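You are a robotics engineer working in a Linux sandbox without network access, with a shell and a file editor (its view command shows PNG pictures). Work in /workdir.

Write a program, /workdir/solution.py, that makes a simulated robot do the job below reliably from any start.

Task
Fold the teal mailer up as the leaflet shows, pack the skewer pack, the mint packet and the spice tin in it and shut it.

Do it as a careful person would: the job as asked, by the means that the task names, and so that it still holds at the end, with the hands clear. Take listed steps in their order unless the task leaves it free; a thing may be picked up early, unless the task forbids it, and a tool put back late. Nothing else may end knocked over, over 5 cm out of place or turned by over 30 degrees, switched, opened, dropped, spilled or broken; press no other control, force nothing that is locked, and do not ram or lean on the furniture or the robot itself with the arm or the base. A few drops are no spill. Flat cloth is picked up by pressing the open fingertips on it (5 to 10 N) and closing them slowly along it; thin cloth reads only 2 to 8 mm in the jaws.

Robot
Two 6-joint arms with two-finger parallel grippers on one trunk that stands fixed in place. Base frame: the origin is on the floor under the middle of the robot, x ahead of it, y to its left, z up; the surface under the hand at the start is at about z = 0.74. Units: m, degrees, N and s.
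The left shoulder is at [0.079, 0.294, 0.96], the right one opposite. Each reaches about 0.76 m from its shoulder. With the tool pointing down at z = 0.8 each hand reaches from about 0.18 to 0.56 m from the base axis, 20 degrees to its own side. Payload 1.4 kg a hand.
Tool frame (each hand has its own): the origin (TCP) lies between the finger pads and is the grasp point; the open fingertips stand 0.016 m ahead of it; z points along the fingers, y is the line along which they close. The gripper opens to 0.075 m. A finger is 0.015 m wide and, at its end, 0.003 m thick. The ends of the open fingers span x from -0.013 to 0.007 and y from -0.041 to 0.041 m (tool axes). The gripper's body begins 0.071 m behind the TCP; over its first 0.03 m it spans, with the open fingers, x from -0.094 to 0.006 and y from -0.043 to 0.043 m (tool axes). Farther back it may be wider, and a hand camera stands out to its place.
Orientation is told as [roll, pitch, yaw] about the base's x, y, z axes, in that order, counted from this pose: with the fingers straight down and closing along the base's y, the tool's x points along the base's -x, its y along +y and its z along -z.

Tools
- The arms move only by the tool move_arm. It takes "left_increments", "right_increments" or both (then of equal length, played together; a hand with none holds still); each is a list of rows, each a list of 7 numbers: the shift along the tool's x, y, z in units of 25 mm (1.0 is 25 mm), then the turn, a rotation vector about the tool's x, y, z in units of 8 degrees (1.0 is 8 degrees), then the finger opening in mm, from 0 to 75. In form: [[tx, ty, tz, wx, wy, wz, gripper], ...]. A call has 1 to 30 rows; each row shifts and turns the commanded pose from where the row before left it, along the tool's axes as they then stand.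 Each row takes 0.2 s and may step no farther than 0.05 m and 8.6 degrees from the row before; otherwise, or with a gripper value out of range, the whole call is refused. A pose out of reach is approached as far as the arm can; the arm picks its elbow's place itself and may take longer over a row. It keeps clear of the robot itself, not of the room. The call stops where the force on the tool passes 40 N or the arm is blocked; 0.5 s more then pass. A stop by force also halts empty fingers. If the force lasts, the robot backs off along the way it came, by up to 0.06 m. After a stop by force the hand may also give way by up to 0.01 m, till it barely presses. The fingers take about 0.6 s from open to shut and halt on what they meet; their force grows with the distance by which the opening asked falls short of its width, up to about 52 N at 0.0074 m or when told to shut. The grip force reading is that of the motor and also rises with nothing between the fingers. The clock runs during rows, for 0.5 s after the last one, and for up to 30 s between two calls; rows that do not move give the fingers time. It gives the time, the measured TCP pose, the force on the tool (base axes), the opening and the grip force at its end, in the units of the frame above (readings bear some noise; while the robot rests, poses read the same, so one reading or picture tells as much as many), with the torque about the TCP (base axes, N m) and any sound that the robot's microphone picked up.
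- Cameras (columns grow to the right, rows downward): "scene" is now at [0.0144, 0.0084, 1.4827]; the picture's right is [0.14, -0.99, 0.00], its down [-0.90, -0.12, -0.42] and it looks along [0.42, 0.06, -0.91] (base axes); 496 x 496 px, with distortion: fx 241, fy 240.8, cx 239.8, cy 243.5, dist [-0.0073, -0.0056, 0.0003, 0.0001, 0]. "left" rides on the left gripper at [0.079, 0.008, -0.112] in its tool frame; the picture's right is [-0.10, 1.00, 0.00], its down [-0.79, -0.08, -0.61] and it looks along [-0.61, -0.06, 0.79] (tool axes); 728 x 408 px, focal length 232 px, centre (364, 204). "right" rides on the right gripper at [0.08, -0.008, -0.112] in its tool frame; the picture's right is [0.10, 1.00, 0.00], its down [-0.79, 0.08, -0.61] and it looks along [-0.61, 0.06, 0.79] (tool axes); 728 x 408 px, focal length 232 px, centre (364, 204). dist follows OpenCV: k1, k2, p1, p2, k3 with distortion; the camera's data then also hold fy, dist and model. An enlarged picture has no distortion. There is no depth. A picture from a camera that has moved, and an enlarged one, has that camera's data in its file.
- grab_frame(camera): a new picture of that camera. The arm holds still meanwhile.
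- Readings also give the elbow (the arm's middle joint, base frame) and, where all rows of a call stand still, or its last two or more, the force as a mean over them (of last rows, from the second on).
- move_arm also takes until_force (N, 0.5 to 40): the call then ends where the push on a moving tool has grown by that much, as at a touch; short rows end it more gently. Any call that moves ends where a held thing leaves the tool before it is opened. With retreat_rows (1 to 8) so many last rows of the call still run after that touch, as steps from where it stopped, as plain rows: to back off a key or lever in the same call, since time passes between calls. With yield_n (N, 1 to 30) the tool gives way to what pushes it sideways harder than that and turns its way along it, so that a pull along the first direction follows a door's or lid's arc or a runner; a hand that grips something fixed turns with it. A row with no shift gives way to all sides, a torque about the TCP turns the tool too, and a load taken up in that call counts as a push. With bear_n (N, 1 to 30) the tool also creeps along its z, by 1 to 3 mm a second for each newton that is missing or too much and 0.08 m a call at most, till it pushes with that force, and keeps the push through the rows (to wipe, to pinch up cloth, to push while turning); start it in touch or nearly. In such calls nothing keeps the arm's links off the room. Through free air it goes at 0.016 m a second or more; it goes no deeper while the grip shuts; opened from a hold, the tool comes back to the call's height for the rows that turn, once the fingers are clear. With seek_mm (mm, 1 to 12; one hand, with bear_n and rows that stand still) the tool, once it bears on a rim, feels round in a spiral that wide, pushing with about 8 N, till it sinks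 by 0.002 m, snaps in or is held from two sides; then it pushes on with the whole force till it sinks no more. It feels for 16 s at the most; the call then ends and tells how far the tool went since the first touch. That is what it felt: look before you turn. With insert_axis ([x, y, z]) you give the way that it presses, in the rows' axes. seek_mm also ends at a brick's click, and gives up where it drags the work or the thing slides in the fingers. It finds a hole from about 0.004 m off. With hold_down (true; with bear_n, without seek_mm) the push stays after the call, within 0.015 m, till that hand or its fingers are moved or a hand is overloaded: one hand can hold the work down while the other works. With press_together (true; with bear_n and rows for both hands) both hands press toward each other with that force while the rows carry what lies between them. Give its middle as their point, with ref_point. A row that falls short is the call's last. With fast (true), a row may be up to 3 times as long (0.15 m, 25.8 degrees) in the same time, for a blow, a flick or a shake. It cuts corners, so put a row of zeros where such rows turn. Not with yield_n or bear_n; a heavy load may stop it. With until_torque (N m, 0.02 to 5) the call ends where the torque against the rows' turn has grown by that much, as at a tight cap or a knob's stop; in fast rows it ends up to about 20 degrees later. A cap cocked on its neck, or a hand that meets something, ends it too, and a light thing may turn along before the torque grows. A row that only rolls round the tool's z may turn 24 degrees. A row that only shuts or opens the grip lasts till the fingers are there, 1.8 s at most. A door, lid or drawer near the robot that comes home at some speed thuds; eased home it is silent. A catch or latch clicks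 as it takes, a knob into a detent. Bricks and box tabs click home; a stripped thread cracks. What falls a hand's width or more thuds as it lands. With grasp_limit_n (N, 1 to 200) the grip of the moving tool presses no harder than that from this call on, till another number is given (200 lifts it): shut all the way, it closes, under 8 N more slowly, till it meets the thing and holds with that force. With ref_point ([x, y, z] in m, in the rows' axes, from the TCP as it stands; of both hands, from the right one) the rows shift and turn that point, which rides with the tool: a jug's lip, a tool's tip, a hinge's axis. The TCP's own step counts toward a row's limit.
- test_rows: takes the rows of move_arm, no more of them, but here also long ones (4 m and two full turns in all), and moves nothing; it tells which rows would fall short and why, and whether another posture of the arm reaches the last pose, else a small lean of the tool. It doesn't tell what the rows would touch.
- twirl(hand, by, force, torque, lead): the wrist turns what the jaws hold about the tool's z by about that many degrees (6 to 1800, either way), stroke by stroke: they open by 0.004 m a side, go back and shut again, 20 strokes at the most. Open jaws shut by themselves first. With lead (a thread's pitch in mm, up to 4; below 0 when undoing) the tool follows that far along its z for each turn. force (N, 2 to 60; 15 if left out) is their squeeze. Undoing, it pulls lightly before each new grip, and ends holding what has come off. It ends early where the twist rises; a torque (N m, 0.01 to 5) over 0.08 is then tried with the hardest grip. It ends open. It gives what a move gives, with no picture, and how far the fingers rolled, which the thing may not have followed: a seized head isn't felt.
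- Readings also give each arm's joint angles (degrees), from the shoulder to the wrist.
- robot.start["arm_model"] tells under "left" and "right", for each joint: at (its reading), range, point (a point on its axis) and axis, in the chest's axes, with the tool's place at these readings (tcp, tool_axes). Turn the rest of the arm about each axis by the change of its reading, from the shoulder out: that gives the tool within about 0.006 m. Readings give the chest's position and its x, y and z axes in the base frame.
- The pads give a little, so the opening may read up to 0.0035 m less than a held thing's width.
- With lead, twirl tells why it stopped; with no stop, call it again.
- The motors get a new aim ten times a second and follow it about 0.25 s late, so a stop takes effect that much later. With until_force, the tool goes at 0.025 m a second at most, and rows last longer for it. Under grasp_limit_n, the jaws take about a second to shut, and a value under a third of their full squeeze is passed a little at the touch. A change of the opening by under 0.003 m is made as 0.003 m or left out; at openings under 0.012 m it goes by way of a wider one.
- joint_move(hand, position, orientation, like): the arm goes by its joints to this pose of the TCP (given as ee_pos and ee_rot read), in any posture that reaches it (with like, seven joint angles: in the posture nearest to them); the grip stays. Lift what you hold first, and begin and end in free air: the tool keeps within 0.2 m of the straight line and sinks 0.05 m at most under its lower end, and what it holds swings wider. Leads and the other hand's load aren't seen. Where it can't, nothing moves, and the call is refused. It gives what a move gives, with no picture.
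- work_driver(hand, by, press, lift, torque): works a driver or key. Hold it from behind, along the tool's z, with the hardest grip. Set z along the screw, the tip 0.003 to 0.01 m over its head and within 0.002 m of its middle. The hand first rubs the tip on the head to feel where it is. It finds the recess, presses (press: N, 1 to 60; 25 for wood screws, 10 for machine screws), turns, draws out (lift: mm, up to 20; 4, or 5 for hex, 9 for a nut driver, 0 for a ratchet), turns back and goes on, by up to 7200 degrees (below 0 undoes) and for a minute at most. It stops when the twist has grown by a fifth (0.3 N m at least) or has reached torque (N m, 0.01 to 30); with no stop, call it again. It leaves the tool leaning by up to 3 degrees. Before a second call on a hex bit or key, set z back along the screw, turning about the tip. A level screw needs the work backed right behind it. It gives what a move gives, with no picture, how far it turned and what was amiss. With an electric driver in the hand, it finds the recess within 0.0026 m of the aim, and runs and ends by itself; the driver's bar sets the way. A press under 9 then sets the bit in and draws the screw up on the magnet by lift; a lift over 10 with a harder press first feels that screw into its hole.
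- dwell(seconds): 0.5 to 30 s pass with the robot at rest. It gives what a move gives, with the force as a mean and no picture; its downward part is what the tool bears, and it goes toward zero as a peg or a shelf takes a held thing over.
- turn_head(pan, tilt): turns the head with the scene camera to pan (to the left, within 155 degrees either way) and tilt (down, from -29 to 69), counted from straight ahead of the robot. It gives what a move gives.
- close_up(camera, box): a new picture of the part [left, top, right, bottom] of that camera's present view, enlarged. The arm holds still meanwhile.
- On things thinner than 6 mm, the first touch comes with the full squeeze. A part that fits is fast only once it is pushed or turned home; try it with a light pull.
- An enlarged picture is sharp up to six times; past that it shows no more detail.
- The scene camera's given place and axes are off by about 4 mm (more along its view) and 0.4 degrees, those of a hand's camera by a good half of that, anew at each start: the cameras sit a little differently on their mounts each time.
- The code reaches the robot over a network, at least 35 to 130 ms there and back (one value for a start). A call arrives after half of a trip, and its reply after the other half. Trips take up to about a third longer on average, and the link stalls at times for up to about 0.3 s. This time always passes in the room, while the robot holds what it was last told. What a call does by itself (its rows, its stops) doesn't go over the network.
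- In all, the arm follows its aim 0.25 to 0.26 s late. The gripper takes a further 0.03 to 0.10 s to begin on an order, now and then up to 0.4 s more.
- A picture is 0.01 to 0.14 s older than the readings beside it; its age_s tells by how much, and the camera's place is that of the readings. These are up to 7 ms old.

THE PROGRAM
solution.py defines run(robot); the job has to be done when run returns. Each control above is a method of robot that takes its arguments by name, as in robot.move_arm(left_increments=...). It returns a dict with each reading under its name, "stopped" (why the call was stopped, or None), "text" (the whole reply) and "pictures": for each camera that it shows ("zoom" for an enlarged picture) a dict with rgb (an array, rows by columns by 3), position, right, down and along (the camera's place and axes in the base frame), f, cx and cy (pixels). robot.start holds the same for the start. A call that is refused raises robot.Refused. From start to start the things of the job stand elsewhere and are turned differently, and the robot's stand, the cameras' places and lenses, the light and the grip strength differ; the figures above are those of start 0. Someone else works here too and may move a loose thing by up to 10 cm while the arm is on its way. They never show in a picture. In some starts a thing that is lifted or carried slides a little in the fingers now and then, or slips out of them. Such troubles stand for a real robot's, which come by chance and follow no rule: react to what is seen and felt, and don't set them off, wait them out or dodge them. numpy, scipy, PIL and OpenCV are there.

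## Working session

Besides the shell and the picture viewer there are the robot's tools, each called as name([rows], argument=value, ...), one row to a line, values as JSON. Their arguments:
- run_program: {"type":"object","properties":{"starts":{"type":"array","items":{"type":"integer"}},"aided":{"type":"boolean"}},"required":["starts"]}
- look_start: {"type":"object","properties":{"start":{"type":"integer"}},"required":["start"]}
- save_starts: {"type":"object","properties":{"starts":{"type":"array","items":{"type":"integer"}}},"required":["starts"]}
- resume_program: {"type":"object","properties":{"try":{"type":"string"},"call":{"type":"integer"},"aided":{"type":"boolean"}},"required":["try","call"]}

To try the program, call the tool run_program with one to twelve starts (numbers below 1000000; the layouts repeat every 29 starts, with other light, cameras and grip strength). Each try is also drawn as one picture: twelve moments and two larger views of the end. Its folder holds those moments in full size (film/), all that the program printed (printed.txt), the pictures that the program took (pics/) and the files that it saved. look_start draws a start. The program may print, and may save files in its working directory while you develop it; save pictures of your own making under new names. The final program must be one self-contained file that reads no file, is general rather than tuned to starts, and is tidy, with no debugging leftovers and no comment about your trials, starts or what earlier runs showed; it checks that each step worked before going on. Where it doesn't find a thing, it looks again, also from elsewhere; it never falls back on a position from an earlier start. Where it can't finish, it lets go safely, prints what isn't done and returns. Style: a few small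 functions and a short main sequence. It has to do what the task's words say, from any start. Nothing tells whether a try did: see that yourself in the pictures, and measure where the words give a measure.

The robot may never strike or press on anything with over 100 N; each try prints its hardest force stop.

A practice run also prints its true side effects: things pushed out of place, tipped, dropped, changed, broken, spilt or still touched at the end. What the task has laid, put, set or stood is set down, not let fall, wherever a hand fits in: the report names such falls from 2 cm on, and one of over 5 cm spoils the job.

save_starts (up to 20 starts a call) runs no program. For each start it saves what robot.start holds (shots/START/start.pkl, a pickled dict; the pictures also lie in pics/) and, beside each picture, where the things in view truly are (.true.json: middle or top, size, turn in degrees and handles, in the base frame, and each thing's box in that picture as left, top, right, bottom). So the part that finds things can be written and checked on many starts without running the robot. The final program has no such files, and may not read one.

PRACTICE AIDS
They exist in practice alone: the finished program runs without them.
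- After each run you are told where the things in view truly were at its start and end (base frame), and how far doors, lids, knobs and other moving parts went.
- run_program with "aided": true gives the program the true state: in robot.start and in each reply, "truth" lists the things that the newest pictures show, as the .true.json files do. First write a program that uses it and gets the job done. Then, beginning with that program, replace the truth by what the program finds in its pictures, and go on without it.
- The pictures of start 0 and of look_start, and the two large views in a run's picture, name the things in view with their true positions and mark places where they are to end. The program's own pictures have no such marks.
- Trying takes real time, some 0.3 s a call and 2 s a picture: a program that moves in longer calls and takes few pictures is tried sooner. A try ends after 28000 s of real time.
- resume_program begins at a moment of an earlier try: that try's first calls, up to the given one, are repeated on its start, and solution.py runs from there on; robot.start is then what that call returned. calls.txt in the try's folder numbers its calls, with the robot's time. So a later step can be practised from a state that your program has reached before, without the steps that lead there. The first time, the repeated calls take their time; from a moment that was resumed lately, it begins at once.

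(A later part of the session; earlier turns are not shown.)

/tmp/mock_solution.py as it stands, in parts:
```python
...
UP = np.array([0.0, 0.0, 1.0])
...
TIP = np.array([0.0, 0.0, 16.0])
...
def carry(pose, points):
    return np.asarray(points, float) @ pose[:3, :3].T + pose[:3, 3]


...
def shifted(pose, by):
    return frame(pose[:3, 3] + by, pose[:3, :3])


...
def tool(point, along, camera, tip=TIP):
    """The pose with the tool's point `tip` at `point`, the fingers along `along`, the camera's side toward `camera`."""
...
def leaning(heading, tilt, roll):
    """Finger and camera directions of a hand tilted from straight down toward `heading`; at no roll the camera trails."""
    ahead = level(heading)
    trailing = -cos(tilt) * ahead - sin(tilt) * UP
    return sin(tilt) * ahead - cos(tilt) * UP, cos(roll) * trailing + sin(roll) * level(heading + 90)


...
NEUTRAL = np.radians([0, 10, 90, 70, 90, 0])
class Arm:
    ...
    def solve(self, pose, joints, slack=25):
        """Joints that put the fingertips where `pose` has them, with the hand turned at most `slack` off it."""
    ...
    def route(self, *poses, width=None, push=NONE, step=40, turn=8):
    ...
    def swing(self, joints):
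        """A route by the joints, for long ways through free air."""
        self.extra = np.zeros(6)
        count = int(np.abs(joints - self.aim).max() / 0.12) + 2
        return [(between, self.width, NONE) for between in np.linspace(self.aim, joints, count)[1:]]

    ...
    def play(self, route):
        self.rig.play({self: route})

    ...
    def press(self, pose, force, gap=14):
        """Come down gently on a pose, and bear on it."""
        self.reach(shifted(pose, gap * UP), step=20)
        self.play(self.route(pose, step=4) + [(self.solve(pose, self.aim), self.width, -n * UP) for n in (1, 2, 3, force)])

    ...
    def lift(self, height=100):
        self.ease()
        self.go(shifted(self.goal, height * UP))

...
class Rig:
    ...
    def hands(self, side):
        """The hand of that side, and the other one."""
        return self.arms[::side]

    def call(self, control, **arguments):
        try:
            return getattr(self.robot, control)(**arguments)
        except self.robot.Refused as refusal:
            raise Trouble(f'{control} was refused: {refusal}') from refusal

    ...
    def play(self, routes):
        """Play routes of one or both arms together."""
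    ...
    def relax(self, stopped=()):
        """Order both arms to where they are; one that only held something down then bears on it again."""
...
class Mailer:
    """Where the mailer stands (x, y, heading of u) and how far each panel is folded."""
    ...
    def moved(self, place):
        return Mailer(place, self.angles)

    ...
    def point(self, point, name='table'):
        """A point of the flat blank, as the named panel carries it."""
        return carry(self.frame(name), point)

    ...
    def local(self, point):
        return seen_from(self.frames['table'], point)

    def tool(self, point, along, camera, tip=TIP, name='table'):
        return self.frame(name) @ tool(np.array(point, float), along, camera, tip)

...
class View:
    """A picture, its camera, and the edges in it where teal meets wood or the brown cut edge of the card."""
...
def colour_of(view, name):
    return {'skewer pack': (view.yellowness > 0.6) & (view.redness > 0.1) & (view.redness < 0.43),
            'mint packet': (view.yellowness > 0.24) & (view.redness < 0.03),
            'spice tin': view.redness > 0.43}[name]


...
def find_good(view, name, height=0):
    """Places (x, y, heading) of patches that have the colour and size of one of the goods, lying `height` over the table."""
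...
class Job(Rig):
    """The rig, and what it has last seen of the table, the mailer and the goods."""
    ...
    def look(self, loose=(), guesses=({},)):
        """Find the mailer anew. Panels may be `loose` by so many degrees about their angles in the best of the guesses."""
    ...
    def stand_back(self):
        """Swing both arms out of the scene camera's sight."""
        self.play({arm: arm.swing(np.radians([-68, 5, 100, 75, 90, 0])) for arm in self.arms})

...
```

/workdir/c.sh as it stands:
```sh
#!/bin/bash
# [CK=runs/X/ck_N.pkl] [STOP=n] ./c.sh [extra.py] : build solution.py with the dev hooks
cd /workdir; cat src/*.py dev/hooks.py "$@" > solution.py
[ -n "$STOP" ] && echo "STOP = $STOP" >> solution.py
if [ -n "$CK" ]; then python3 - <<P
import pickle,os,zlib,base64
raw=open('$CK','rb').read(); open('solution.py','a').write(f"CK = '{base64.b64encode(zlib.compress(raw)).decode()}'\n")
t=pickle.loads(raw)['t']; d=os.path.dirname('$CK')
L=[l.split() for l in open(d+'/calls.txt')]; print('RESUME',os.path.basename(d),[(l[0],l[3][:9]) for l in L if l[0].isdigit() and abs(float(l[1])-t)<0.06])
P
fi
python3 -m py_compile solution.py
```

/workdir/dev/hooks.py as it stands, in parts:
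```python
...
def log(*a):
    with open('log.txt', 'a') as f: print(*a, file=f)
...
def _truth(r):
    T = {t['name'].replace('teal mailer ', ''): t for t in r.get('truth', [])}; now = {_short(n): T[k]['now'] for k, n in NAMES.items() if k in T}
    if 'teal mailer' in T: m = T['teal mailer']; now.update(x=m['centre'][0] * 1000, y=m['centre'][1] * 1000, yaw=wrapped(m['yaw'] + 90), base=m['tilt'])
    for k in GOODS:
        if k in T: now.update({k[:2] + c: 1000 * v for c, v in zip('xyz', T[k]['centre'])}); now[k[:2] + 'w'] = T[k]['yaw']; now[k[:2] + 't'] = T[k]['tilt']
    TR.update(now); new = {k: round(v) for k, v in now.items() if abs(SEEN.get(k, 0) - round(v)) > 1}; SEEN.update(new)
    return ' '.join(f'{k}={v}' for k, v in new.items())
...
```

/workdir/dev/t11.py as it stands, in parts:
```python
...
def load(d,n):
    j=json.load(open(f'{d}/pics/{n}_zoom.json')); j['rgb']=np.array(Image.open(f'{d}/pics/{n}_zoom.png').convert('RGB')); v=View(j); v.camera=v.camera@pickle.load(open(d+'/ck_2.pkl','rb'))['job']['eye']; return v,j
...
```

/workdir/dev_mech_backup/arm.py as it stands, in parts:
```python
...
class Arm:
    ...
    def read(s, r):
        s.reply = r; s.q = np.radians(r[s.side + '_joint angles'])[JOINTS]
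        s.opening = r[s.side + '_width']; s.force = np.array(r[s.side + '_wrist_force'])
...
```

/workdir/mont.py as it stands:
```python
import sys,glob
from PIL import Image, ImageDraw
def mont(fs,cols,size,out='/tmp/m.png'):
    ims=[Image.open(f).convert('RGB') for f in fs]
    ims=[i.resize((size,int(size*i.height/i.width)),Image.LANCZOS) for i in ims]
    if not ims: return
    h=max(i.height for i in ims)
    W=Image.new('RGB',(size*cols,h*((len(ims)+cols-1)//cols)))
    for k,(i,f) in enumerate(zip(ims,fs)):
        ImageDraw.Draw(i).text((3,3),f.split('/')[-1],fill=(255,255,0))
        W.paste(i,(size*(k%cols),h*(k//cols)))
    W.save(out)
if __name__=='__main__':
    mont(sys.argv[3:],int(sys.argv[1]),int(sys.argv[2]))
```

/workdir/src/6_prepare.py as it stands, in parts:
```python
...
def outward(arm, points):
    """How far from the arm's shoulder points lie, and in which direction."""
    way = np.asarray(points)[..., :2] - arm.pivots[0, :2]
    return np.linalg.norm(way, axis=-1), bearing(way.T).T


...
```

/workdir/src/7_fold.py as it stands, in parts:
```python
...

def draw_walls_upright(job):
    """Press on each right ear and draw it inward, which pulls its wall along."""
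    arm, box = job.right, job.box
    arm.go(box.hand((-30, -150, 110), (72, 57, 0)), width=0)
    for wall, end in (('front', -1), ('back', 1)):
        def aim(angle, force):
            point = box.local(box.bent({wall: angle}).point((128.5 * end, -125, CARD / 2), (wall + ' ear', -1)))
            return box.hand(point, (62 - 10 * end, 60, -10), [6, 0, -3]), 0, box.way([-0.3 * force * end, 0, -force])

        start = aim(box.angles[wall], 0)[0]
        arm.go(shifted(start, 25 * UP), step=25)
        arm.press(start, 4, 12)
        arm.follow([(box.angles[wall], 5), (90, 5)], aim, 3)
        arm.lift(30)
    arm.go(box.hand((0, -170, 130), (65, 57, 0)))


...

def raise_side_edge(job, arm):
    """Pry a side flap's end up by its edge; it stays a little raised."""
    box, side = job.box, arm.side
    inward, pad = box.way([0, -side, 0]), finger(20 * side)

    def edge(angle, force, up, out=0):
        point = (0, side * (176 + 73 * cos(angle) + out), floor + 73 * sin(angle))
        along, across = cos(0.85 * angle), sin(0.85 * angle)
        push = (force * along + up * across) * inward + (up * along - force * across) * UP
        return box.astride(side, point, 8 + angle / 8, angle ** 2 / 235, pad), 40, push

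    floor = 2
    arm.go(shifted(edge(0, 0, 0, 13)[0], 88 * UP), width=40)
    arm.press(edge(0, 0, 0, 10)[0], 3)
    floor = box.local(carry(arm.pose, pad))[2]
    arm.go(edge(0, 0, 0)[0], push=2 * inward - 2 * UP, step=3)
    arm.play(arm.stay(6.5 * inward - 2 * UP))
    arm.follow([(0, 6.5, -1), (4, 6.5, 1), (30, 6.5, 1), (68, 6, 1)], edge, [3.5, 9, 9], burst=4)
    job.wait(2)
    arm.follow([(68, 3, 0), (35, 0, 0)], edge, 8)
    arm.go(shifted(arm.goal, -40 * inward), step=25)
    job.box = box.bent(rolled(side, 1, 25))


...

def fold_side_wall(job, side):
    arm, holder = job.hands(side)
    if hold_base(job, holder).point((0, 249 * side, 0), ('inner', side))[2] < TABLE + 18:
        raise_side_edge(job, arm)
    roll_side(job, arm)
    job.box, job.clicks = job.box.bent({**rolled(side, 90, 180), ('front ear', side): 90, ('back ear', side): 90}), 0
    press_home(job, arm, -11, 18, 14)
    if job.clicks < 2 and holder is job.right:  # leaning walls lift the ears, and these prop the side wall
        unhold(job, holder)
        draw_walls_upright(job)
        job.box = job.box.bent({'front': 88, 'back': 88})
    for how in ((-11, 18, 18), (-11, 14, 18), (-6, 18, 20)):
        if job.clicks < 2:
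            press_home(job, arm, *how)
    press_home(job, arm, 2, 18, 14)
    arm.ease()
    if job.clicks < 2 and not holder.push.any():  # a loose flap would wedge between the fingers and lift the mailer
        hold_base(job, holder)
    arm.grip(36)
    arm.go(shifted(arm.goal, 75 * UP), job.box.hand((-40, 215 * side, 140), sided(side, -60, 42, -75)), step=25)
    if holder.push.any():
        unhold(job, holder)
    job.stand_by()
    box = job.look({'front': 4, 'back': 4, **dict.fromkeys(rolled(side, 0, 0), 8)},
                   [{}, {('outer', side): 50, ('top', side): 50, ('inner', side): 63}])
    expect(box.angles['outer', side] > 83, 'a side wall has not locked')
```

```bash
cd /workdir; awk '/STEP 9/{f=1} f' runs/080_start14/log.txt | grep -v "reach:\|stand_b" | sed -n '27,50p' | sed 's/raise_side_edge/rse/g; s/fold_side_wall/fsw/g; s/draw_walls_upright/dwu/g' | cut -c1-190; echo; awk '/STEP 11/{f=1} f' runs/080_start23/log.txt | grep -v "reach:2[56]\|stand_b" | cut -c1-150 | sed -n '6,32p'; ls runs/080_start3/pics | tail -3;  ls runs/080_start24/pics | tail -3; ls runs/080_start23/pics | tail -3
```

```text
  791 follow:306<glide:312 L p20,85,37 e2,-6,-2 w38 F-4,4,5 | lFE=92 lBE=92 lT=91 lI=55
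  793 follow:306<glide:312 L p18,92,37 e0,-4,0 w33 F-5,6,0 | lI=68
  795 follow:306<glide:312 L p22,101,39 e4,2,5 w24 F0,0,0 | lFE=90 lBE=90 lT=69 lI=110 x=438  STOP stopped in row 6 (right hand): the force on the tool passed its limit at 40 N (the readings
  796 relax:368<follow:306 |
  798 relax:374<follow:306 R p7,-44,5 e-1,0,0 w0 F-3,-2,18 |
TROUBLE the arm stopped: stopped in row 6 (right hand): the force on the tool passed its limit at 40 N (the readings are from after the stop); the commanded pose is now the measured one foll
  799 relax:368<retreat:1485 |
  800 relax:374<retreat:1485 R p11,-44,8 e4,0,3 w0 F-1,-1,6 |   STOP stopped in row 2 (right hand): the arm was blocked (hand on something outside); the commanded pose is now the measured on
  801 relax:368<relax:374 |
TROUBLE the arm stopped: stopped in row 2 (right hand): the arm was blocked (hand on something outside); the commanded pose is now the measured one relax:374<retreat:1485
  803 grip:289<retreat:1488 L p22,101,39 e0,0,0 w44 F0,0,0 |
  804 retreat:1489 L p1,84,77 e3,-10,7 w44 F5,-4,-2 |
  805 ease:277<lift:280 L p-3,87,75 e-1,-7,5 w44 F4,-4,-2 |
  806 lift:281<retreat:1491 L p5,82,153 e7,-12,13 w44 F1,1,-2 |
  807 grip:289<retreat:1488 R p19,-42,13 e7,2,3 w20 F0,-2,3 |
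  808 retreat:1489 R p-5,-61,39 e-7,1,-4 w20 F4,5,-1 | rFE=89 x=435
  810 ease:277<lift:280 R p-9,-65,37 e-11,-3,-7 w20 F4,4,-3 |
  811 lift:281<retreat:1491 R p10,-54,120 e8,8,6 w20 F-1,1,-3 |

  866 grip:289<take:1334 R p65,-405,7 e4,0,2 w35 F-1,-1,0 |
  869 fetch:1369<pack:1380 R p-13,-224,46 e2,1,4 w35 F7,0,-2 | skx=408 sky=-215 skz=787 skw=80
869 LOOK fetch:1371<pack:1380 [428.7  14.4  -0.5] d4,-1,0 front=90 back=89 lFE=90 lBE=90 lW=12 lO=89 lT=91(80) lI=90(99) rFE=90 rBE=90 rO=89 rT=91(94)
  872 fetch:1372<pack:1380 R p0,-2,98 e0,-2,-3 w35 F-8,-8,-2 | skx=424 sky=7 skz=838 skt=8
  874 reach:249<set_down:1341 R p2,1,18 e2,1,0 w35 F1,0,3 | skx=426 sky=9 skz=758
  879 set_down:1343<fetch:1373 R p-2,-1,12 e-2,-1,5 w35 F-1,-1,8 | skz=753
  881 grip:289<set_down:1345 R p0,-1,14 e0,-1,7 w45 F0,0,0 | skz=751 skt=0
  884 set_down:1346<fetch:1373 R p-14,-230,126 e1,0,5 w45 F7,2,-1 | yaw=0
890 LOOK lies_in_box:1352<pack:1383 [426.8  13.8  -0.5] d4,0,-1 front=90 back=88 lFE=90 lBE=90 lW=12 lO=89 lT=91(80) lI=90(99) rFE=90 rBE=90 rO=89 rT=
  895 pack:1389 L p-14,228,119 e1,-2,1 w52 F0,0,4 |
  897 pack:1390 L p1,-11,103 e-1,-4,2 w52 F-6,5,-2 |
  898 reach:249<take:1332 L p-5,-7,33 e-6,1,2 w52 F1,0,3 |
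  901 reach:249<take:1333 L p6,-10,12 e4,-3,3 w52 F1,-1,3 | x=422 skx=422
  906 grip:289<take:1334 L p-2,-3,7 e-3,5,-2 w42 F-2,2,4 | y=16 skx=418 sky=9
TROUBLE the fingers missed the skewer pack take:1336<pack:1391
  907 relax:368<retreat:1485 |
  908 relax:368<retreat:1485 |
  909 grip:289<retreat:1488 L p1,-3,9 e2,0,0 w62 F1,-1,0 | back=90 x=414 skx=414
  910 retreat:1489 L p-9,7,53 e-1,-2,6 w62 F6,-5,-2 | lid=-1 x=410 skx=410
  911 ease:277<lift:280 L p-13,10,51 e-5,1,5 w62 F5,-6,0 |
  912 lift:281<retreat:1491 L p-4,4,126 e4,-5,10 w62 F-1,0,-2 |
  913 grip:289<retreat:1488 R p-263,-552,227 e0,0,0 w65 F1,-1,0 |
  914 retreat:1489 R p-262,-553,265 e1,-2,-2 w65 F-2,6,-5 |
  915 ease:277<lift:280 R p-263,-549,265 e0,3,-2 w65 F-2,8,-6 |
  916 lift:281<retreat:1491 R p-265,-546,342 e-2,5,6 w65 F2,1,-5 |
618_zoom.png
619_zoom.json
619_zoom.png
687_zoom.png
688_zoom.json
688_zoom.png
698_zoom.png
699_zoom.json
699_zoom.png
```

```bash
cd /workdir; cat src/4_vision.py
```

```text
# ---------------------------------------------------------------- pictures

CELL = 4.0
CHART = np.stack(np.meshgrid(np.arange(100, 900, CELL), np.arange(-760, 760, CELL), TABLE, indexing='ij'), -1)[:, :, 0]


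def cells(points):
    """(column, row) of points on the chart of the table."""
    return ((np.asarray(points)[..., :2] - CHART[0, 0, :2]) / CELL)[..., ::-1]


def stencil(polygons):
    chart = np.zeros(CHART.shape[:2], np.uint8)
    for polygon in polygons:
        cv2.fillPoly(chart, [np.int32(8 * cells(polygon))], 1, shift=3)
    return chart


def sample(image, pixels):
    pixels = np.float32(pixels).reshape(-1, np.shape(pixels)[-2], 2)
    return cv2.remap(np.float32(image), pixels[..., 0], pixels[..., 1], cv2.INTER_LINEAR).squeeze()


class View:
    """A picture, its camera, and the edges in it where teal meets wood or the brown cut edge of the card."""

    def __init__(self, picture):
        axes = np.array([picture['right'], picture['down'], picture['along']]).T
        self.camera = frame(1000 * np.array(picture['position']), turning(turn_of(axes)))
        self.focal, self.centre = picture['f'], np.array([picture['cx'], picture['cy']]) - 0.5
        self.size = picture['rgb'].shape[1::-1]
        red, green, blue = np.moveaxis(np.log(cv2.GaussianBlur(np.float32(picture['rgb']), (0, 0), 0.7) + 8), -1, 0)
        self.redness, self.yellowness, self.tealness = red - green, green - blue, blue - red
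        self.teal = (self.tealness > 0.22) & (self.redness < -0.15)
        self.wood = (self.yellowness > 0.22) & (self.redness > 0.08)
        self.edges, self.normals = np.hsplit(np.vstack([self.find_edges(np.float32(picture['rgb']) @ [1, 0, -1]), self.find_cuts()]), 2)

    def find_edges(self, warmth):
        """Points where teal meets something warm, with their outward normals."""
        face = np.uint8(self.teal)
        rows, columns = np.nonzero(face > cv2.erode(face, cv2.getStructuringElement(cv2.MORPH_CROSS, (3, 3))))
        rows, columns = np.r_[0, 0, rows], np.r_[0, 0, columns]
        slope = np.stack(np.gradient(cv2.GaussianBlur(self.tealness, (0, 0), 1.2))[::-1], -1)[rows, columns]
        edges, normals = np.c_[columns, rows], -slope / (np.linalg.norm(slope, axis=1, keepdims=True) + 1e-6)
        warm = np.min([sample(self.tealness, edges + out * normals) for out in (1.8, 3.3)], 0) < -0.3
        warm &= sample(self.tealness, edges + 5 * normals) < 0.1
        outs = np.arange(-1.25, 4, 0.5)
        rise = np.diff([sample(warmth, edges + out * normals) for out in outs], axis=0).clip(0.01) ** 2
        edges = edges + normals * ((outs[1:] - 0.25) @ rise / rise.sum(0))[:, None]
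        return np.c_[edges, normals][warm]

    def find_cuts(self):
        """Both flanks of the thin brown lines that the card's cut edges draw on teal."""
        dy, dx = np.gradient(cv2.GaussianBlur(self.tealness, (0, 0), 1.5))
        (dyy, dxy), dxx = np.gradient(dy), np.gradient(dx, axis=1)
        across = np.arctan2(*(cv2.GaussianBlur(part, (0, 0), 2) for part in (2 * dxy, dxx - dyy))) / 2
        bend = (dxx + dyy) / 2 + np.hypot((dxx - dyy) / 2, dxy)
        off = -(dx * np.cos(across) + dy * np.sin(across)) / np.maximum(bend, 0.025)
        found = (bend > 0.025) & (np.abs(off) < 0.5)
        found[0, :2] = True
        normals = np.c_[np.cos(across[found]), np.sin(across[found])]
        middles = np.argwhere(found)[:, ::-1] + off[found, None] * normals
        flanks = np.min([sample(self.tealness, middles + out * normals) for out in (-4.5, 4.5)], 0)
        cut = flanks > np.maximum(0.2, sample(self.tealness, middles) + 0.2)
        return np.vstack([np.c_[middles - way * self.focal / 560, way][cut] for way in (normals, -normals)])

    def pixels(self, points):
        seen = seen_from(self.camera, points)
        return self.centre + self.focal * seen[..., :2] / np.maximum(seen[..., 2:], 1)

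    def ground(self, points, height=0.0):
        """Where the sight lines through points meet the level `height` over the table."""
        eye = self.camera[:3, 3]
        return eye + (points - eye) * (TABLE + height - eye[2]) / (points[..., 2:] - eye[2])

    def spots(self, pixels, height=0.0):
        return self.ground(carry(self.camera, np.c_[pixels - self.centre, np.full(len(pixels), self.focal)]), height)

    def chart(self, image):
        return sample(image, self.pixels(CHART))


def match(view, box, gate):
    """Pair the picture's edge points with rim points of the mailer that lie within `gate` pixels and run alike.

    Gives the rim points' numbers, the edge points, the rims' normals and each pair's weight."""
    eye = view.camera[:3, 3]
    shown = np.flatnonzero(box.rims_in_sight(eye))
    rim, inside = view.pixels(box.rims(eye)[shown]), view.pixels(box.rims(eye, 1.0)[shown])
    normals = (view.pixels(box.rims(eye, 0, 1.0)[shown]) - rim)[:, ::-1] * [1, -1]
    normals *= np.sign((normals * (rim - inside)).sum(1, keepdims=True)) / (np.linalg.norm(normals, axis=1, keepdims=True) + 1e-9)
    reach = gate + 3
    far, nearest = cKDTree(np.c_[rim, reach * normals]).query(np.c_[view.edges, reach * view.normals], distance_upper_bound=reach)
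    nearest, edges = nearest[np.isfinite(far)], view.edges[np.isfinite(far)]
    miss = ((rim[nearest] - edges) * normals[nearest]).sum(1)
    return shown[nearest], edges, normals[nearest], 1 / (1 + (2.5 * miss / gate) ** 2)


def explained(view, box, gate=3):
    return match(view, box, gate)[3].sum()


def align(view, state, guess, spread, gates):
    """Fit numbers to the picture's edges. state(numbers) places the view's camera and gives the mailer.

    Gives the numbers and their covariance."""
    numbers, spread = np.array(guess, float), np.array(spread, float)
    for gate in gates:
        rims, edges, normals, weight = match(view, state(numbers), gate)

        def misses(trial):
            points = state(trial).rims(view.camera[:3, 3])[rims]
            return ((view.pixels(points) - edges) * normals).sum(1)

        now, weight = misses(numbers), weight / gate ** 2
        slopes = np.array([misses(numbers + change) - now for change in np.diag(spread / 1000)]) * 1000
        covariance = np.linalg.inv(slopes * weight @ slopes.T + np.eye(len(spread)))
        numbers -= spread * (covariance @ (slopes * weight @ now + (numbers - guess) / spread))
    state(numbers)
    return numbers, covariance * np.outer(spread, spread)


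def rough_place(view, box, turns):
    """The place at which the mailer's outline covers most teal and least wood."""
    score, found = np.pad(view.chart(1.0 * view.teal - view.wood), 80), []
    for turn in turns:
        trial = box.moved(box.place + [0, 0, turn])
        shape = np.float32(stencil([view.ground(trial.corners(name)) for name in PANELS]))
        _, best, _, (column, row) = cv2.minMaxLoc(cv2.matchTemplate(score, shape, cv2.TM_CCORR))
        found.append((best, *(trial.place + [CELL * (row - 80), CELL * (column - 80), 0])))
    return box.moved(max(found)[1:])


def fit_mailer(view, box, loose):
    """Fit the mailer's place, and the angles of the `loose` panels, each within about the degrees given."""
    def state(numbers):
        return box.moved(numbers[:3]).bent(dict(zip(loose, numbers[3:])))

    numbers, spread = np.r_[box.place, [box.angles[name] for name in loose]], np.r_[20, 20, 8, list(loose.values())]
    numbers = align(view, state, numbers, np.r_[spread[:3], np.minimum(spread[3:], 1)], (12, 8, 5))[0]
    for i in np.flatnonzero(spread[3:] > 3) + 3:
        changes = np.arange(0, 2 * spread[i], 2.5)
        trials = [(explained(view, state(numbers + change * np.eye(len(numbers))[i]), 5) - 4 * (change / spread[i]) ** 2, change)
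                  for change in np.r_[changes, -changes[1:]]]
        numbers[i] += max(trials)[1]
    return state(align(view, state, numbers, np.minimum(spread, 4), (5, 3, 2, 2))[0])


def find_mailer(view, box, loose, turns=range(-30, 31, 6)):
    """The mailer as the view shows it, be it where it was or elsewhere."""
    found, other = fit_mailer(view, box, loose), rough_place(view, box, turns)
    if (np.abs(other.place - found.place) > [12, 12, 6]).any():
        other = fit_mailer(view, other, loose)
        found = other if explained(view, other) > 1.1 * explained(view, found) else found
    return found.moved([*found.place[:2], wrapped(found.place[2])])


def sight_camera(view, box, guess, spread=(20, 20, 20, 0.1, 0.1, 0.1), gates=(60, 45, 30, 20, 12, 8, 5, 3, 2, 2)):
    """The pose from which a camera truly sees the mailer, and its covariance (in the camera's axes)."""
    def state(six):
        view.camera = guess @ nudge(six)
        return box

    covariance = align(view, state, np.zeros(6), spread, gates)[1]
    return view.camera, covariance


def calibrate(arm, box, shots):
    """Find an arm's errors, and its camera's place on the hand, from (joints, view) shots of the flat blank."""
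    mount = np.linalg.inv(arm.forward(shots[0][0])[0]) @ shots[0][1].camera
    spread, unsteady = np.repeat([0.06, 0.06, 15, 2.5, 0.005], 3), np.diag(np.repeat([1.2, 0.004], 3) ** 2)

    def cameras(numbers):
        return [arm.truly(joints, numbers[:9]) @ mount @ nudge(numbers[9:]) for joints, _ in shots]

    def misses(numbers):
        return np.concatenate([np.linalg.solve(np.linalg.cholesky(covariance + unsteady), np.concatenate(step_between(seen, camera)))
                               for (seen, covariance), camera in zip(sights, cameras(numbers))] + [numbers / spread])

    numbers = np.r_[arm.errors, np.zeros(6)]
    for _ in range(2):
        sights = [sight_camera(view, box, camera) for (_, view), camera in zip(shots, cameras(numbers))]
        fit = least_squares(misses, numbers, x_scale=spread, loss='cauchy', f_scale=2.5, max_nfev=25)
        numbers = fit.x
    expect(np.median(np.abs(fit.fun)) < 1.2, f'the {arm.name} camera gives no steady sight of the blank')
    arm.errors, arm.mount = numbers[:9], mount @ nudge(numbers[9:])


def table_top(view, box):
    """The free part of the table, on the chart, and the x of its near edge."""
    coloured = np.uint8(view.chart((view.yellowness > 0.22) | (view.redness > 0.3) | view.teal) > 0.5)
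    solid = cv2.morphologyEx(cv2.morphologyEx(coloured, cv2.MORPH_CLOSE, np.ones((3, 3))), cv2.MORPH_OPEN, np.ones((15, 15)))
    patches = cv2.connectedComponents(solid)[1]
    top = binary_fill_holes(patches == np.median(patches[stencil([box.corners('back')]) > 0]))
    edge = np.median(CHART[top.argmax(0)[top.any(0)], 0, 0]) + 8
    return top & (CHART[..., 0] > edge), edge


GOODS = {'skewer pack': (158, 36, 16), 'mint packet': (95, 52, 16), 'spice tin': (85, 55, 17)}  # in the order of packing
HIDDEN = 215  # nearer than this, the robot's own body may hide part of a thing


def colour_of(view, name):
    return {'skewer pack': (view.yellowness > 0.6) & (view.redness > 0.1) & (view.redness < 0.43),
            'mint packet': (view.yellowness > 0.24) & (view.redness < 0.03),
            'spice tin': view.redness > 0.43}[name]


def outline_of(name, place, margin=0):
    half = np.array(GOODS[name][:2]) / 2 + margin
    return carry(frame([*place[:2], 0], turning(np.radians(place[2]) * UP)), [(*half * way, 0) for way in ((1, 1), (-1, 1), (-1, -1), (1, -1))])


def find_good(view, name, height=0):
    """Places (x, y, heading) of patches that have the colour and size of one of the goods, lying `height` over the table."""
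    length, width, thickness = GOODS[name]
    mask = cv2.morphologyEx(np.uint8(colour_of(view, name)), cv2.MORPH_OPEN, np.ones((3, 3)))
    mask = cv2.morphologyEx(mask, cv2.MORPH_CLOSE, np.ones((7, 7)))
    for contour in sorted(cv2.findContours(mask, cv2.RETR_EXTERNAL, cv2.CHAIN_APPROX_NONE)[0], key=cv2.contourArea, reverse=True):
        spots = view.spots(contour[:, 0], height + thickness / 2)[:, :2]
        centre, sides, heading = cv2.minAreaRect(np.float32(spots))
        least = (25, 20) if spots[:, 0].min() < HIDDEN else (length - 11, width - 11)
        if least[0] < max(sides) < length + 19 and least[1] < min(sides) < width + 19:
            yield np.array([*centre, heading + 90 * (sides[1] > sides[0])])
```

```bash
cd /workdir; python3 mont.py 3 420 runs/080_start3/pics/619_zoom.png runs/080_start24/pics/688_zoom.png runs/080_start23/pics/699_zoom.png; ls runs/080_start3/pics | tail -6 | tr '\n' ' '
```

```text
606_zoom.json 606_zoom.png 618_zoom.json 618_zoom.png 619_zoom.json 619_zoom.png 
```

View /tmp/m.png

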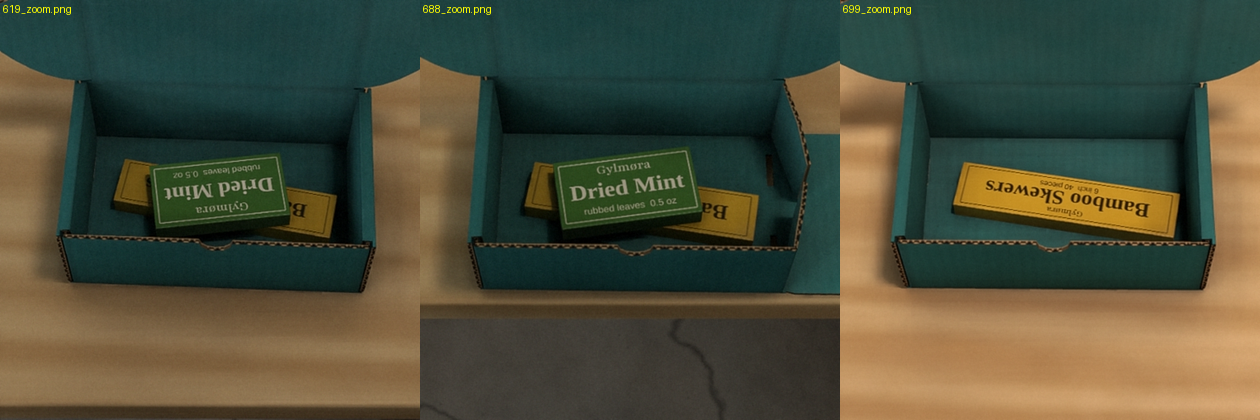

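```bash
cd /workdir; cat dev/ld.py | cut -c1-200; cat > /tmp/t1.py <<'E'
import json,glob,sys
exec(''.join(open(f).read() for f in sorted(glob.glob('/workdir/src/*.py'))))
def pic(p):
    d=json.load(open(p+'.json')); d['rgb']=cv2.imread(p+'.png')[...,::-1]; return d
out=[]
for p in ('runs/080_start3/pics/619_zoom','runs/080_start24/pics/688_zoom','runs/078_start12/pics/'+sys.argv[1]):
    d=pic(p); v=View(d); m=colour_of(v,'mint packet'); im=d['rgb'].copy(); im[m]=(255,0,255); out.append(im)
    print(list(find_good(v,'mint packet',19)))
cv2.imwrite('/tmp/m.png',cv2.resize(np.hstack(out)[...,::-1],None,fx=.8,fy=.8))
E
python3 /tmp/t1.py 622_zoom
```

```text
import pickle,glob,sys,time
for f in sorted(glob.glob('/workdir/src/*.py')): exec(open(f).read())
np.set_printoptions(precision=1,suppress=True,linewidth=200)
def load_ck(p):
    ck=pickle.load(open(p,'rb'))
    class Old: start=ck['start']; Refused=RuntimeError
    job=Job(Old); job.__dict__.update(ck['job']); job.box=Mailer(*ck['box'])
    for a,d in zip(job.arms,ck['arms']): a.__dict__.update(d)
    return job
exec(open('/workdir/dev/geo2.py').read())
def box_gap(box,parts,skip=()):
    best=(99,'','')
    for k,X in parts.items():
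        if k in skip or k=='l1': continue
        for n,p in PANELS.items():
            Y=seen_from(box.frame(n),X); d=np.hypot(np.maximum((Y[:,:2]@p.sides[:,:2].T+p.sides[:,2]).max(1),0),np.maximum(abs(Y[:,2]-1.5)-1.5,0)).min()
            if d<best[0]: best=(round(d),k,n)
    return best
[]
[]
[]
```

View /tmp/m.png

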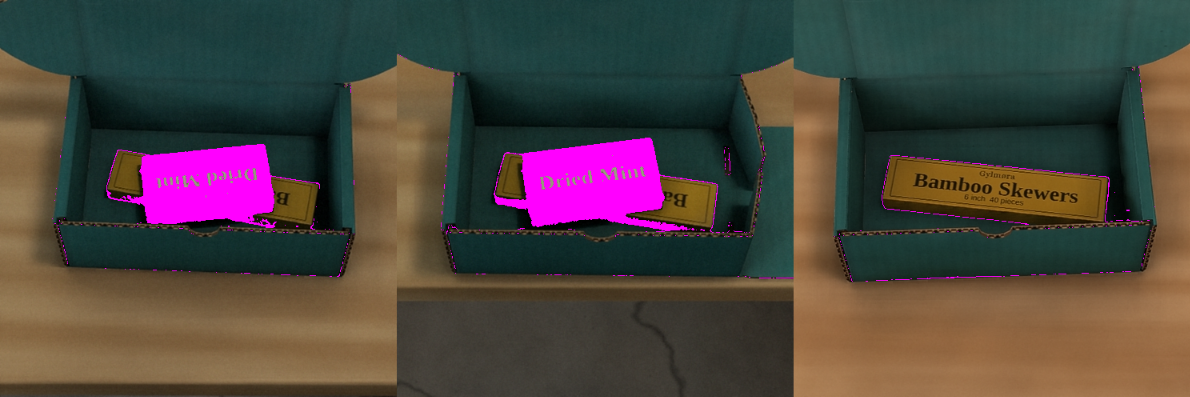

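```bash
cd /workdir; cat > dev/x2.py <<'E'

def xslide(job, tracks, forces, width=0, tilt0=None, roll=0, deep=0, step=1):
    poses, routes = {}, {}
    for arm, track in tracks.items():
        far, heading = outward(arm, track)
        tilt = np.interp(far.max(), [440, 550, 700], [5, 22, 52]) if tilt0 is None else tilt0
        poses[arm] = [tool(point - deep * UP, *leaning(heading.mean(), tilt, roll * arm.side)) for point in track]
        arm.width = width
    job.play({arm: arm.route(shifted(poses[arm][0], 60 * UP)) for arm in tracks})
    for (arm, track), force in zip(tracks.items(), forces):
        arm.press(poses[arm][0], force)
        joints, routes[arm] = arm.aim, []
        for pose, ahead in zip(poses[arm], np.gradient(track, axis=0)):
            joints = arm.solve(pose, joints)
            routes[arm] += [(joints, width, force * (0.55 * ahead / (np.linalg.norm(ahead) + 0.5) - UP))] * step
    def true():
        job.last = job.call('grab_frame', camera='scene') if 0 else job.last; _truth(job.last); return Mailer([TR['x'], TR['y'], TR['yaw']])
    b0 = true(); p0 = [carry(a.pose, TIP) for a in tracks]
    try: job.play(routes)
    except Trouble: pass
    b1 = true(); p1 = [carry(a.pose, TIP) for a in tracks]
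    log('RES', forces, dict(w=width, tilt=tilt0, roll=roll, deep=deep, step=step), f'turn {b1.place[2] - b0.place[2]:.1f}', *[f"| way {np.linalg.norm(b - a):.0f} slip {np.linalg.norm(b1.local(b) - b0.local(a)):.0f} Fz {job.reply[arm.name + '_wrist_force'][2]:.0f}" for arm, a, b in zip(tracks, p0, p1)])
    for arm in tracks: arm.lift(50)
    b2 = true(); return b2.place - b0.place
def run(robot):
    job = Job(robot); job.relax(); job.box = Mailer([467, 76, 24.4]); job.look()
    V = [((7, 7), {}), ((12, 12), {}), ((5, 12), {}), ((7, 7), dict(width=20)), ((7, 7), dict(tilt0=20)), ((7, 7), dict(tilt0=0)), ((7, 7), dict(tilt0=20, roll=80)), ((7, 7), dict(step=3)), ((12, 12), dict(width=20))]
    for forces, how in V:
        for goal in (8, 24):
            c = job.box.point((20, 200, 0)); turn = -16 if goal == 8 else 16
            way = [job.box.moved([*(c - Mailer([0, 0, h]).way((20, 200, 0)))[:2], h]) for h in job.box.place[2] + np.linspace(0, turn, 8)]
            tracks = {job.left: np.array([b.point((20, 200, 2)) for b in way]), job.right: np.array([b.point((-90, -100, 2)) for b in way])}
            job.box = job.box.moved(job.box.place + xslide(job, tracks, forces, **how))
    job.stand_back()
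E
awk '$2>186 && $2<192' runs/080_start9/calls.txt; CK=runs/080_start9/ck_2.pkl ./c.sh dev/x2.py
```

```text
136 190.5 s move_arm
137 190.6 s close_up
138 190.8 s close_up
139 190.9 s close_up
RESUME 080_start9 [('57', 'move_arm'), ('58', 'close_up')]
```

resume_program(try="080_start9", call=136, aided=true)

```text
start 9: the program crashed; ended at 384 s after 164 calls; force stops 0; side effects: kit box front is still touched; kit box right front ear is still touched; kit box left inner is still touched; picture: runs/081_start9/film.png
truly, at the start (base frame, m): teal mailer middle [0.476, 0.097, 0.741], turned -56.0 degrees; skewer pack middle [0.321, -0.259, 0.748], turned -145.0 degrees; teal mailer inside top [0.479, 0.099, 0.743], turned -56.0 degrees; mint packet middle [0.425, 0.354, 0.748], turned 98.0 degrees; spice tin middle [0.381, 0.456, 0.748], turned 173.0 degrees; teal mailer left inner wall middle [0.354, 0.275, 0.741], turned to 0.0 degrees (shut 90.0, open 0.0); teal mailer left wall top middle [0.376, 0.244, 0.741], turned to 0.0 degrees (shut 90.0, open 0.0); teal mailer left outer wall middle [0.398, 0.212, 0.741], turned to 0.0 degrees (shut 90.0, open 0.0); teal mailer left front ear middle [0.325, 0.148, 0.741], turned to -0.0 degrees (shut 90.0, open 0.0); teal mailer left back ear middle [0.483, 0.256, 0.741], turned to 0.0 degrees (shut 90.0, open 0.0); teal mailer front wall middle [0.396, 0.042, 0.741], turned to 0.0 degrees (shut 90.0, open 0.0); teal mailer right front ear middle [0.468, -0.063, 0.741], turned to 0.0 degrees (shut 90.0, open 0.0); teal mailer back wall middle [0.556, 0.151, 0.741], turned to 0.0 degrees (shut 90.0, open 0.0); teal mailer left lid wing middle [0.568, 0.303, 0.741], turned to 0.0 degrees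 (shut 90.0, open 0.0); teal mailer right outer wall middle [0.554, -0.018, 0.741], turned to 0.0 degrees (shut 90.0, open 0.0); teal mailer lid middle [0.635, 0.205, 0.741], turned to 0.0 degrees (shut 90.0, open 0.0)
truly, at the end (base frame, m): teal mailer middle [0.525, 0.099, 0.742], turned -54.0 degrees; skewer pack middle [0.394, -0.406, 0.748], turned -157.0 degrees; teal mailer inside top [0.528, 0.102, 0.743], turned -54.0 degrees; mint packet middle [0.497, 0.463, 0.748], turned 100.0 degrees; spice tin middle [0.381, 0.456, 0.748], turned 173.0 degrees; teal mailer left inner wall middle [0.397, 0.273, 0.741], turned to 0.4 degrees (shut 90.0, open 0.0); teal mailer right front ear middle [0.524, -0.06, 0.741], turned to 0.1 degrees (shut 90.0, open 0.0); teal mailer left wall top middle [0.42, 0.243, 0.741], turned to -0.2 degrees (shut 90.0, open 0.0); teal mailer left outer wall middle [0.443, 0.211, 0.742], turned to -0.2 degrees (shut 90.0, open 0.0); teal mailer front wall middle [0.447, 0.042, 0.742], turned to -0.0 degrees (shut 90.0, open 0.0); teal mailer left back ear middle [0.526, 0.259, 0.742], turned to 0.0 degrees (shut 90.0, open 0.0); teal mailer right outer wall middle [0.607, -0.013, 0.742], turned to 0.1 degrees (shut 90.0, open 0.0); teal mailer right wall top middle [0.63, -0.044, 0.742], turned to 0.1 degrees (shut 90.0, open 0.0); teal mailer left front ear middle [0.372, 0.145, 0.742], turned to 0.0 degrees (shut 90.0, open 0.0); teal mailer right inner wall middle [0.653, -0.075, 0.742], turned to 0.1 degrees (shut 90.0, open 0.0); teal mailer left lid wing middle [0.61, 0.309, 0.742], turned to 0.0 degrees (shut 90.0, open 0.0)
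truly, parts that move: teal mailer left inner wall turns from 90 (shut) to 0 (open) degrees: 0 at the start, 0 to 0.7 on the way, 0.4 at the end; teal mailer left wall top turns from 90 (shut) to 0 (open) degrees: 0 at the start, -0.5 to 0 on the way, -0.2 at the end; teal mailer left outer wall turns from 90 (shut) to 0 (open) degrees: 0 at the start, -0.4 to 0 on the way, -0.2 at the end; teal mailer left front ear turns from 90 (shut) to 0 (open) degrees: -0 at the start, -0 to -0 on the way, 0 at the end; teal mailer left back ear turns from 90 (shut) to 0 (open) degrees: 0 at the start, 0 to 0 on the way, 0 at the end; teal mailer front wall turns from 90 (shut) to 0 (open) degrees: 0 at the start, -0.5 to 0.1 on the way, -0 at the end; teal mailer right front ear turns from 90 (shut) to 0 (open) degrees: 0 at the start, 0 to 0.2 on the way, 0.1 at the end; teal mailer back wall turns from 90 (shut) to 0 (open) degrees: 0 at the start, 0 to 0 on the way, -0 at the end
Traceback (most recent call last):
  File "solution.py", line 1635, in run
    job.box = job.box.moved(job.box.place + xslide(job, tracks, forces, **how))
                                            ~~~~~~^^^^^^^^^^^^^^^^^^^^^^^^^^^^
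  File "solution.py", line 1616, in xslide
    joints = arm.solve(pose, joints)
  File "solution.py", line 208, in solve
    expect(np.linalg.norm(miss[:3]) < 1 and np.linalg.norm(miss[3:]) < np.radians(slack), 'a pose is out of reach')
    ~~~~~~^^^^^^^^^^^^^^^^^^^^^^^^^^^^^^^^^^^^^^^^^^^^^^^^^^^^^^^^^^^^^^^^^^^^^^^^^^^^^^^^^^^^^^^^^^^^^^^^^^^^^^^^^
  File "solution.py", line 1577, in expect
    _expect(c, what)
    ~~~~~~~^^^^^^^^^
  File "solution.py", line 30, in expect
    raise Trouble(complaint)
<run_path>.Trouble: a pose is out of reach
```

```bash
cd /workdir; grep "RES\|STOP" runs/081_start9/log.txt | cut -c1-170; grep -B3 "RES" runs/081_start9/log.txt | head -20 | cut -c1-170
```

```text
RES (7, 7) {'w': 0, 'tilt': None, 'roll': 0, 'deep': 0, 'step': 1} turn -4.0 | way 1 slip 1 Fz 11 | way 85 slip 61 Fz 4
RES (7, 7) {'w': 0, 'tilt': None, 'roll': 0, 'deep': 0, 'step': 1} turn 7.0 | way 2 slip 2 Fz 11 | way 82 slip 39 Fz 10
RES (12, 12) {'w': 0, 'tilt': None, 'roll': 0, 'deep': 0, 'step': 1} turn -6.0 | way 1 slip 2 Fz 17 | way 93 slip 61 Fz 9
RES (12, 12) {'w': 0, 'tilt': None, 'roll': 0, 'deep': 0, 'step': 1} turn 8.0 | way 2 slip 1 Fz 15 | way 67 slip 21 Fz 16
RES (5, 12) {'w': 0, 'tilt': None, 'roll': 0, 'deep': 0, 'step': 1} turn -7.0 | way 1 slip 2 Fz 10 | way 95 slip 57 Fz 9
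RES (5, 12) {'w': 0, 'tilt': None, 'roll': 0, 'deep': 0, 'step': 1} turn 10.0 | way 2 slip 1 Fz 9 | way 75 slip 19 Fz 12
RES (7, 7) {'w': 20, 'tilt': None, 'roll': 0, 'deep': 0, 'step': 1} turn -3.0 | way 0 slip 1 Fz 12 | way 76 slip 58 Fz 1
RES (7, 7) {'w': 20, 'tilt': None, 'roll': 0, 'deep': 0, 'step': 1} turn 8.0 | way 3 slip 3 Fz 9 | way 88 slip 39 Fz 10
RES (7, 7) {'w': 0, 'tilt': 20, 'roll': 0, 'deep': 0, 'step': 1} turn -4.0 | way 1 slip 3 Fz 14 | way 75 slip 55 Fz 2
  206 reach:259<press:272 R p-86,-98,18 e4,2,2 w0 F-9,-6,2 |
  208 press:273<xslide:1613 R p-91,-98,1 e-1,2,-1 w0 F-6,-5,10 |
  210 xslide:1621<run:1635 L p21,198,2 e1,-2,0 w0 F-4,0,11 R p-167,-60,0 e1,-2,-2 w0 F8,3,4 | x=456 y=68 yaw=20
RES (7, 7) {'w': 0, 'tilt': None, 'roll': 0, 'deep': 0, 'step': 1} turn -4.0 | way 1 slip 1 Fz 11 | way 85 slip 61 Fz 4
--
  223 reach:259<press:272 R p-90,-99,16 e0,1,0 w0 F0,0,2 |
  225 press:273<xslide:1613 R p-90,-98,2 e0,2,0 w0 F3,2,10 |
  227 xslide:1621<run:1635 L p22,201,2 e2,1,0 w0 F-1,-1,11 R p-10,-116,3 e-7,2,1 w0 F-13,-5,10 | x=483 y=78 yaw=27
RES (7, 7) {'w': 0, 'tilt': None, 'roll': 0, 'deep': 0, 'step': 1} turn 7.0 | way 2 slip 2 Fz 11 | way 82 slip 39 Fz 10
--
  243 reach:259<press:272 R p-90,-101,16 e0,-1,0 w0 F3,3,-1 |
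  245 press:273<xslide:1613 R p-88,-99,1 e2,1,-1 w0 F3,3,15 |
  248 xslide:1621<run:1635 L p18,201,2 e-2,1,0 w0 F2,0,17 R p-171,-58,-1 e-3,0,-3 w0 F11,2,9 | x=465 y=71 yaw=22
RES (12, 12) {'w': 0, 'tilt': None, 'roll': 0, 'deep': 0, 'step': 1} turn -6.0 | way 1 slip 2 Fz 17 | way 93 slip 61 Fz 9
--
  264 reach:259<press:272 R p-90,-102,15 e0,-2,-1 w0 F4,4,-2 |
  266 press:273<xslide:1613 R p-90,-100,1 e0,0,-1 w0 F1,2,16 |
  268 xslide:1621<run:1635 L p25,197,2 e5,-3,0 w0 F-1,0,15 R p-26,-118,1 e-23,1,-1 w0 F-18,-7,16 | x=493 y=82 yaw=30
RES (12, 12) {'w': 0, 'tilt': None, 'roll': 0, 'deep': 0, 'step': 1} turn 8.0 | way 2 slip 1 Fz 15 | way 67 slip 21 Fz 16
--
```

```bash
cd /workdir; python3 - <<'E'
s=open('dev/x2.py').read()
s=s.replace("deep=0, step=1):","deep=0, step=1, mu=0.55, cage=0):").replace("force * (0.55 * ahead / (np.linalg.norm(ahead) + 0.5) - UP))] * step","force * (mu * ahead / (np.linalg.norm(ahead) + 0.5) - UP) + cage * inward)] * step")
s=s.replace("        arm.press(poses[arm][0], force)\n","        inward = tracks[job.hands(arm.side)[1]][0] - track[0]; inward /= np.linalg.norm(inward)\n        arm.press(shifted(poses[arm][0], job.box.way([-arm.side, arm.side, 0]) * (8 if cage else 0)), force)\n")
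s=s.replace("    def true():","    if cage: job.play({a: [(routes[a][0][0], width, -3 * UP + cage * 1.0 * (routes[a][0][2] * 0 + job.box.way([a.side, -a.side, 0])))] * 2 for a in tracks})\n    def true():")
s=s.replace("step=step)","step=step, mu=mu, cage=cage)")
a=s.index("    V = [")
s=s[:a]+'''    V = [((4, 10), dict(mu=0.9)), ((4, 10), dict(mu=0.9, step=3)), ((4, 10), dict(mu=0.9, tilt0=0)), ((4, 10), dict(mu=0.9, tilt0=15, roll=80)), ((4, 10), dict(mu=0.9, tilt0=15, roll=-80)), ((5, 5), dict(mu=0.8, cage=3)), ((5, 5), dict(mu=0.8, cage=3))]
    for forces, how in V:
        for turn in (-18, 14):
            pts = [(-71, 164, 0), (71, -164, 0)] if how.get('cage') else [(20, 200, 2), (-90, -90, 2)]
            c = job.box.point(pts[0])
            if how.get('cage'): job.stand_back(); job.look(); c = job.box.point(pts[0])
            way = [job.box.moved([*(c - Mailer([0, 0, h]).way(pts[0]))[:2], h]) for h in job.box.place[2] + np.linspace(0, turn, 8)]
            tracks = {a: np.array([b.point(p) for b in way]) for a, p in zip(job.arms, pts)}
            job.box = job.box.moved(job.box.place + xslide(job, tracks, forces, **how))
    job.stand_back()
'''
s=s.replace("job.play({arm: arm.route(shifted(poses[arm][0], 60 * UP)) for arm in tracks})","job.play({arm: arm.swing(arm.solve(shifted(poses[arm][0], 60 * UP), NEUTRAL)) for arm in tracks})")
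open('dev/x2.py','w').write(s)
E
CK=runs/080_start9/ck_2.pkl ./c.sh dev/x2.py
```

```text
RESUME 080_start9 [('57', 'move_arm'), ('58', 'close_up')]
```

resume_program(try="080_start9", call=136, aided=true)

```text
start 9: the program ran to its end; ended at 524 s after 252 calls; force stops 0; side effects: none; picture: runs/082_start9/film.png
truly, at the start (base frame, m): teal mailer middle [0.476, 0.097, 0.741], turned -56.0 degrees; skewer pack middle [0.321, -0.259, 0.748], turned -145.0 degrees; teal mailer inside top [0.479, 0.099, 0.743], turned -56.0 degrees; mint packet middle [0.425, 0.354, 0.748], turned 98.0 degrees; spice tin middle [0.381, 0.456, 0.748], turned 173.0 degrees; teal mailer left inner wall middle [0.354, 0.275, 0.741], turned to 0.0 degrees (shut 90.0, open 0.0); teal mailer left wall top middle [0.376, 0.244, 0.741], turned to 0.0 degrees (shut 90.0, open 0.0); teal mailer left outer wall middle [0.398, 0.212, 0.741], turned to 0.0 degrees (shut 90.0, open 0.0); teal mailer left front ear middle [0.325, 0.148, 0.741], turned to -0.0 degrees (shut 90.0, open 0.0); teal mailer left back ear middle [0.483, 0.256, 0.741], turned to 0.0 degrees (shut 90.0, open 0.0); teal mailer front wall middle [0.396, 0.042, 0.741], turned to 0.0 degrees (shut 90.0, open 0.0); teal mailer right front ear middle [0.468, -0.063, 0.741], turned to 0.0 degrees (shut 90.0, open 0.0); teal mailer back wall middle [0.556, 0.151, 0.741], turned to 0.0 degrees (shut 90.0, open 0.0); teal mailer left lid wing middle [0.568, 0.303, 0.741], turned to 0.0 degrees (shut 90.0, open 0.0); teal mailer right outer wall middle [0.554, -0.018, 0.741], turned to 0.0 degrees (shut 90.0, open 0.0); teal mailer lid middle [0.635, 0.205, 0.741], turned to 0.0 degrees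 (shut 90.0, open 0.0)
truly, at the end (base frame, m): teal mailer middle [0.406, 0.036, 0.741], turned -96.0 degrees; skewer pack middle [0.394, -0.406, 0.748], turned -157.0 degrees; teal mailer inside top [0.41, 0.036, 0.743], turned -96.0 degrees; mint packet middle [0.497, 0.463, 0.748], turned 100.0 degrees; spice tin middle [0.381, 0.456, 0.748], turned 173.0 degrees
truly, parts that move: teal mailer left inner wall turns from 90 (shut) to 0 (open) degrees: 0 at the start, 0 to 0.3 on the way, 0.2 at the end; teal mailer left wall top turns from 90 (shut) to 0 (open) degrees: 0 at the start, -0.3 to 0 on the way, -0.1 at the end; teal mailer left outer wall turns from 90 (shut) to 0 (open) degrees: 0 at the start, -0.2 to 0 on the way, 0 at the end; teal mailer left front ear turns from 90 (shut) to 0 (open) degrees: -0 at the start, -0 to 0.2 on the way, -0 at the end; teal mailer left back ear turns from 90 (shut) to 0 (open) degrees: 0 at the start, 0 to 0 on the way, 0 at the end; teal mailer front wall turns from 90 (shut) to 0 (open) degrees: 0 at the start, -0.2 to 0.1 on the way, 0.1 at the end; teal mailer right front ear turns from 90 (shut) to 0 (open) degrees: 0 at the start, 0 to 0.5 on the way, 0 at the end; teal mailer back wall turns from 90 (shut) to 0 (open) degrees: 0 at the start, -0.2 to 0 on the way, 0 at the end
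```

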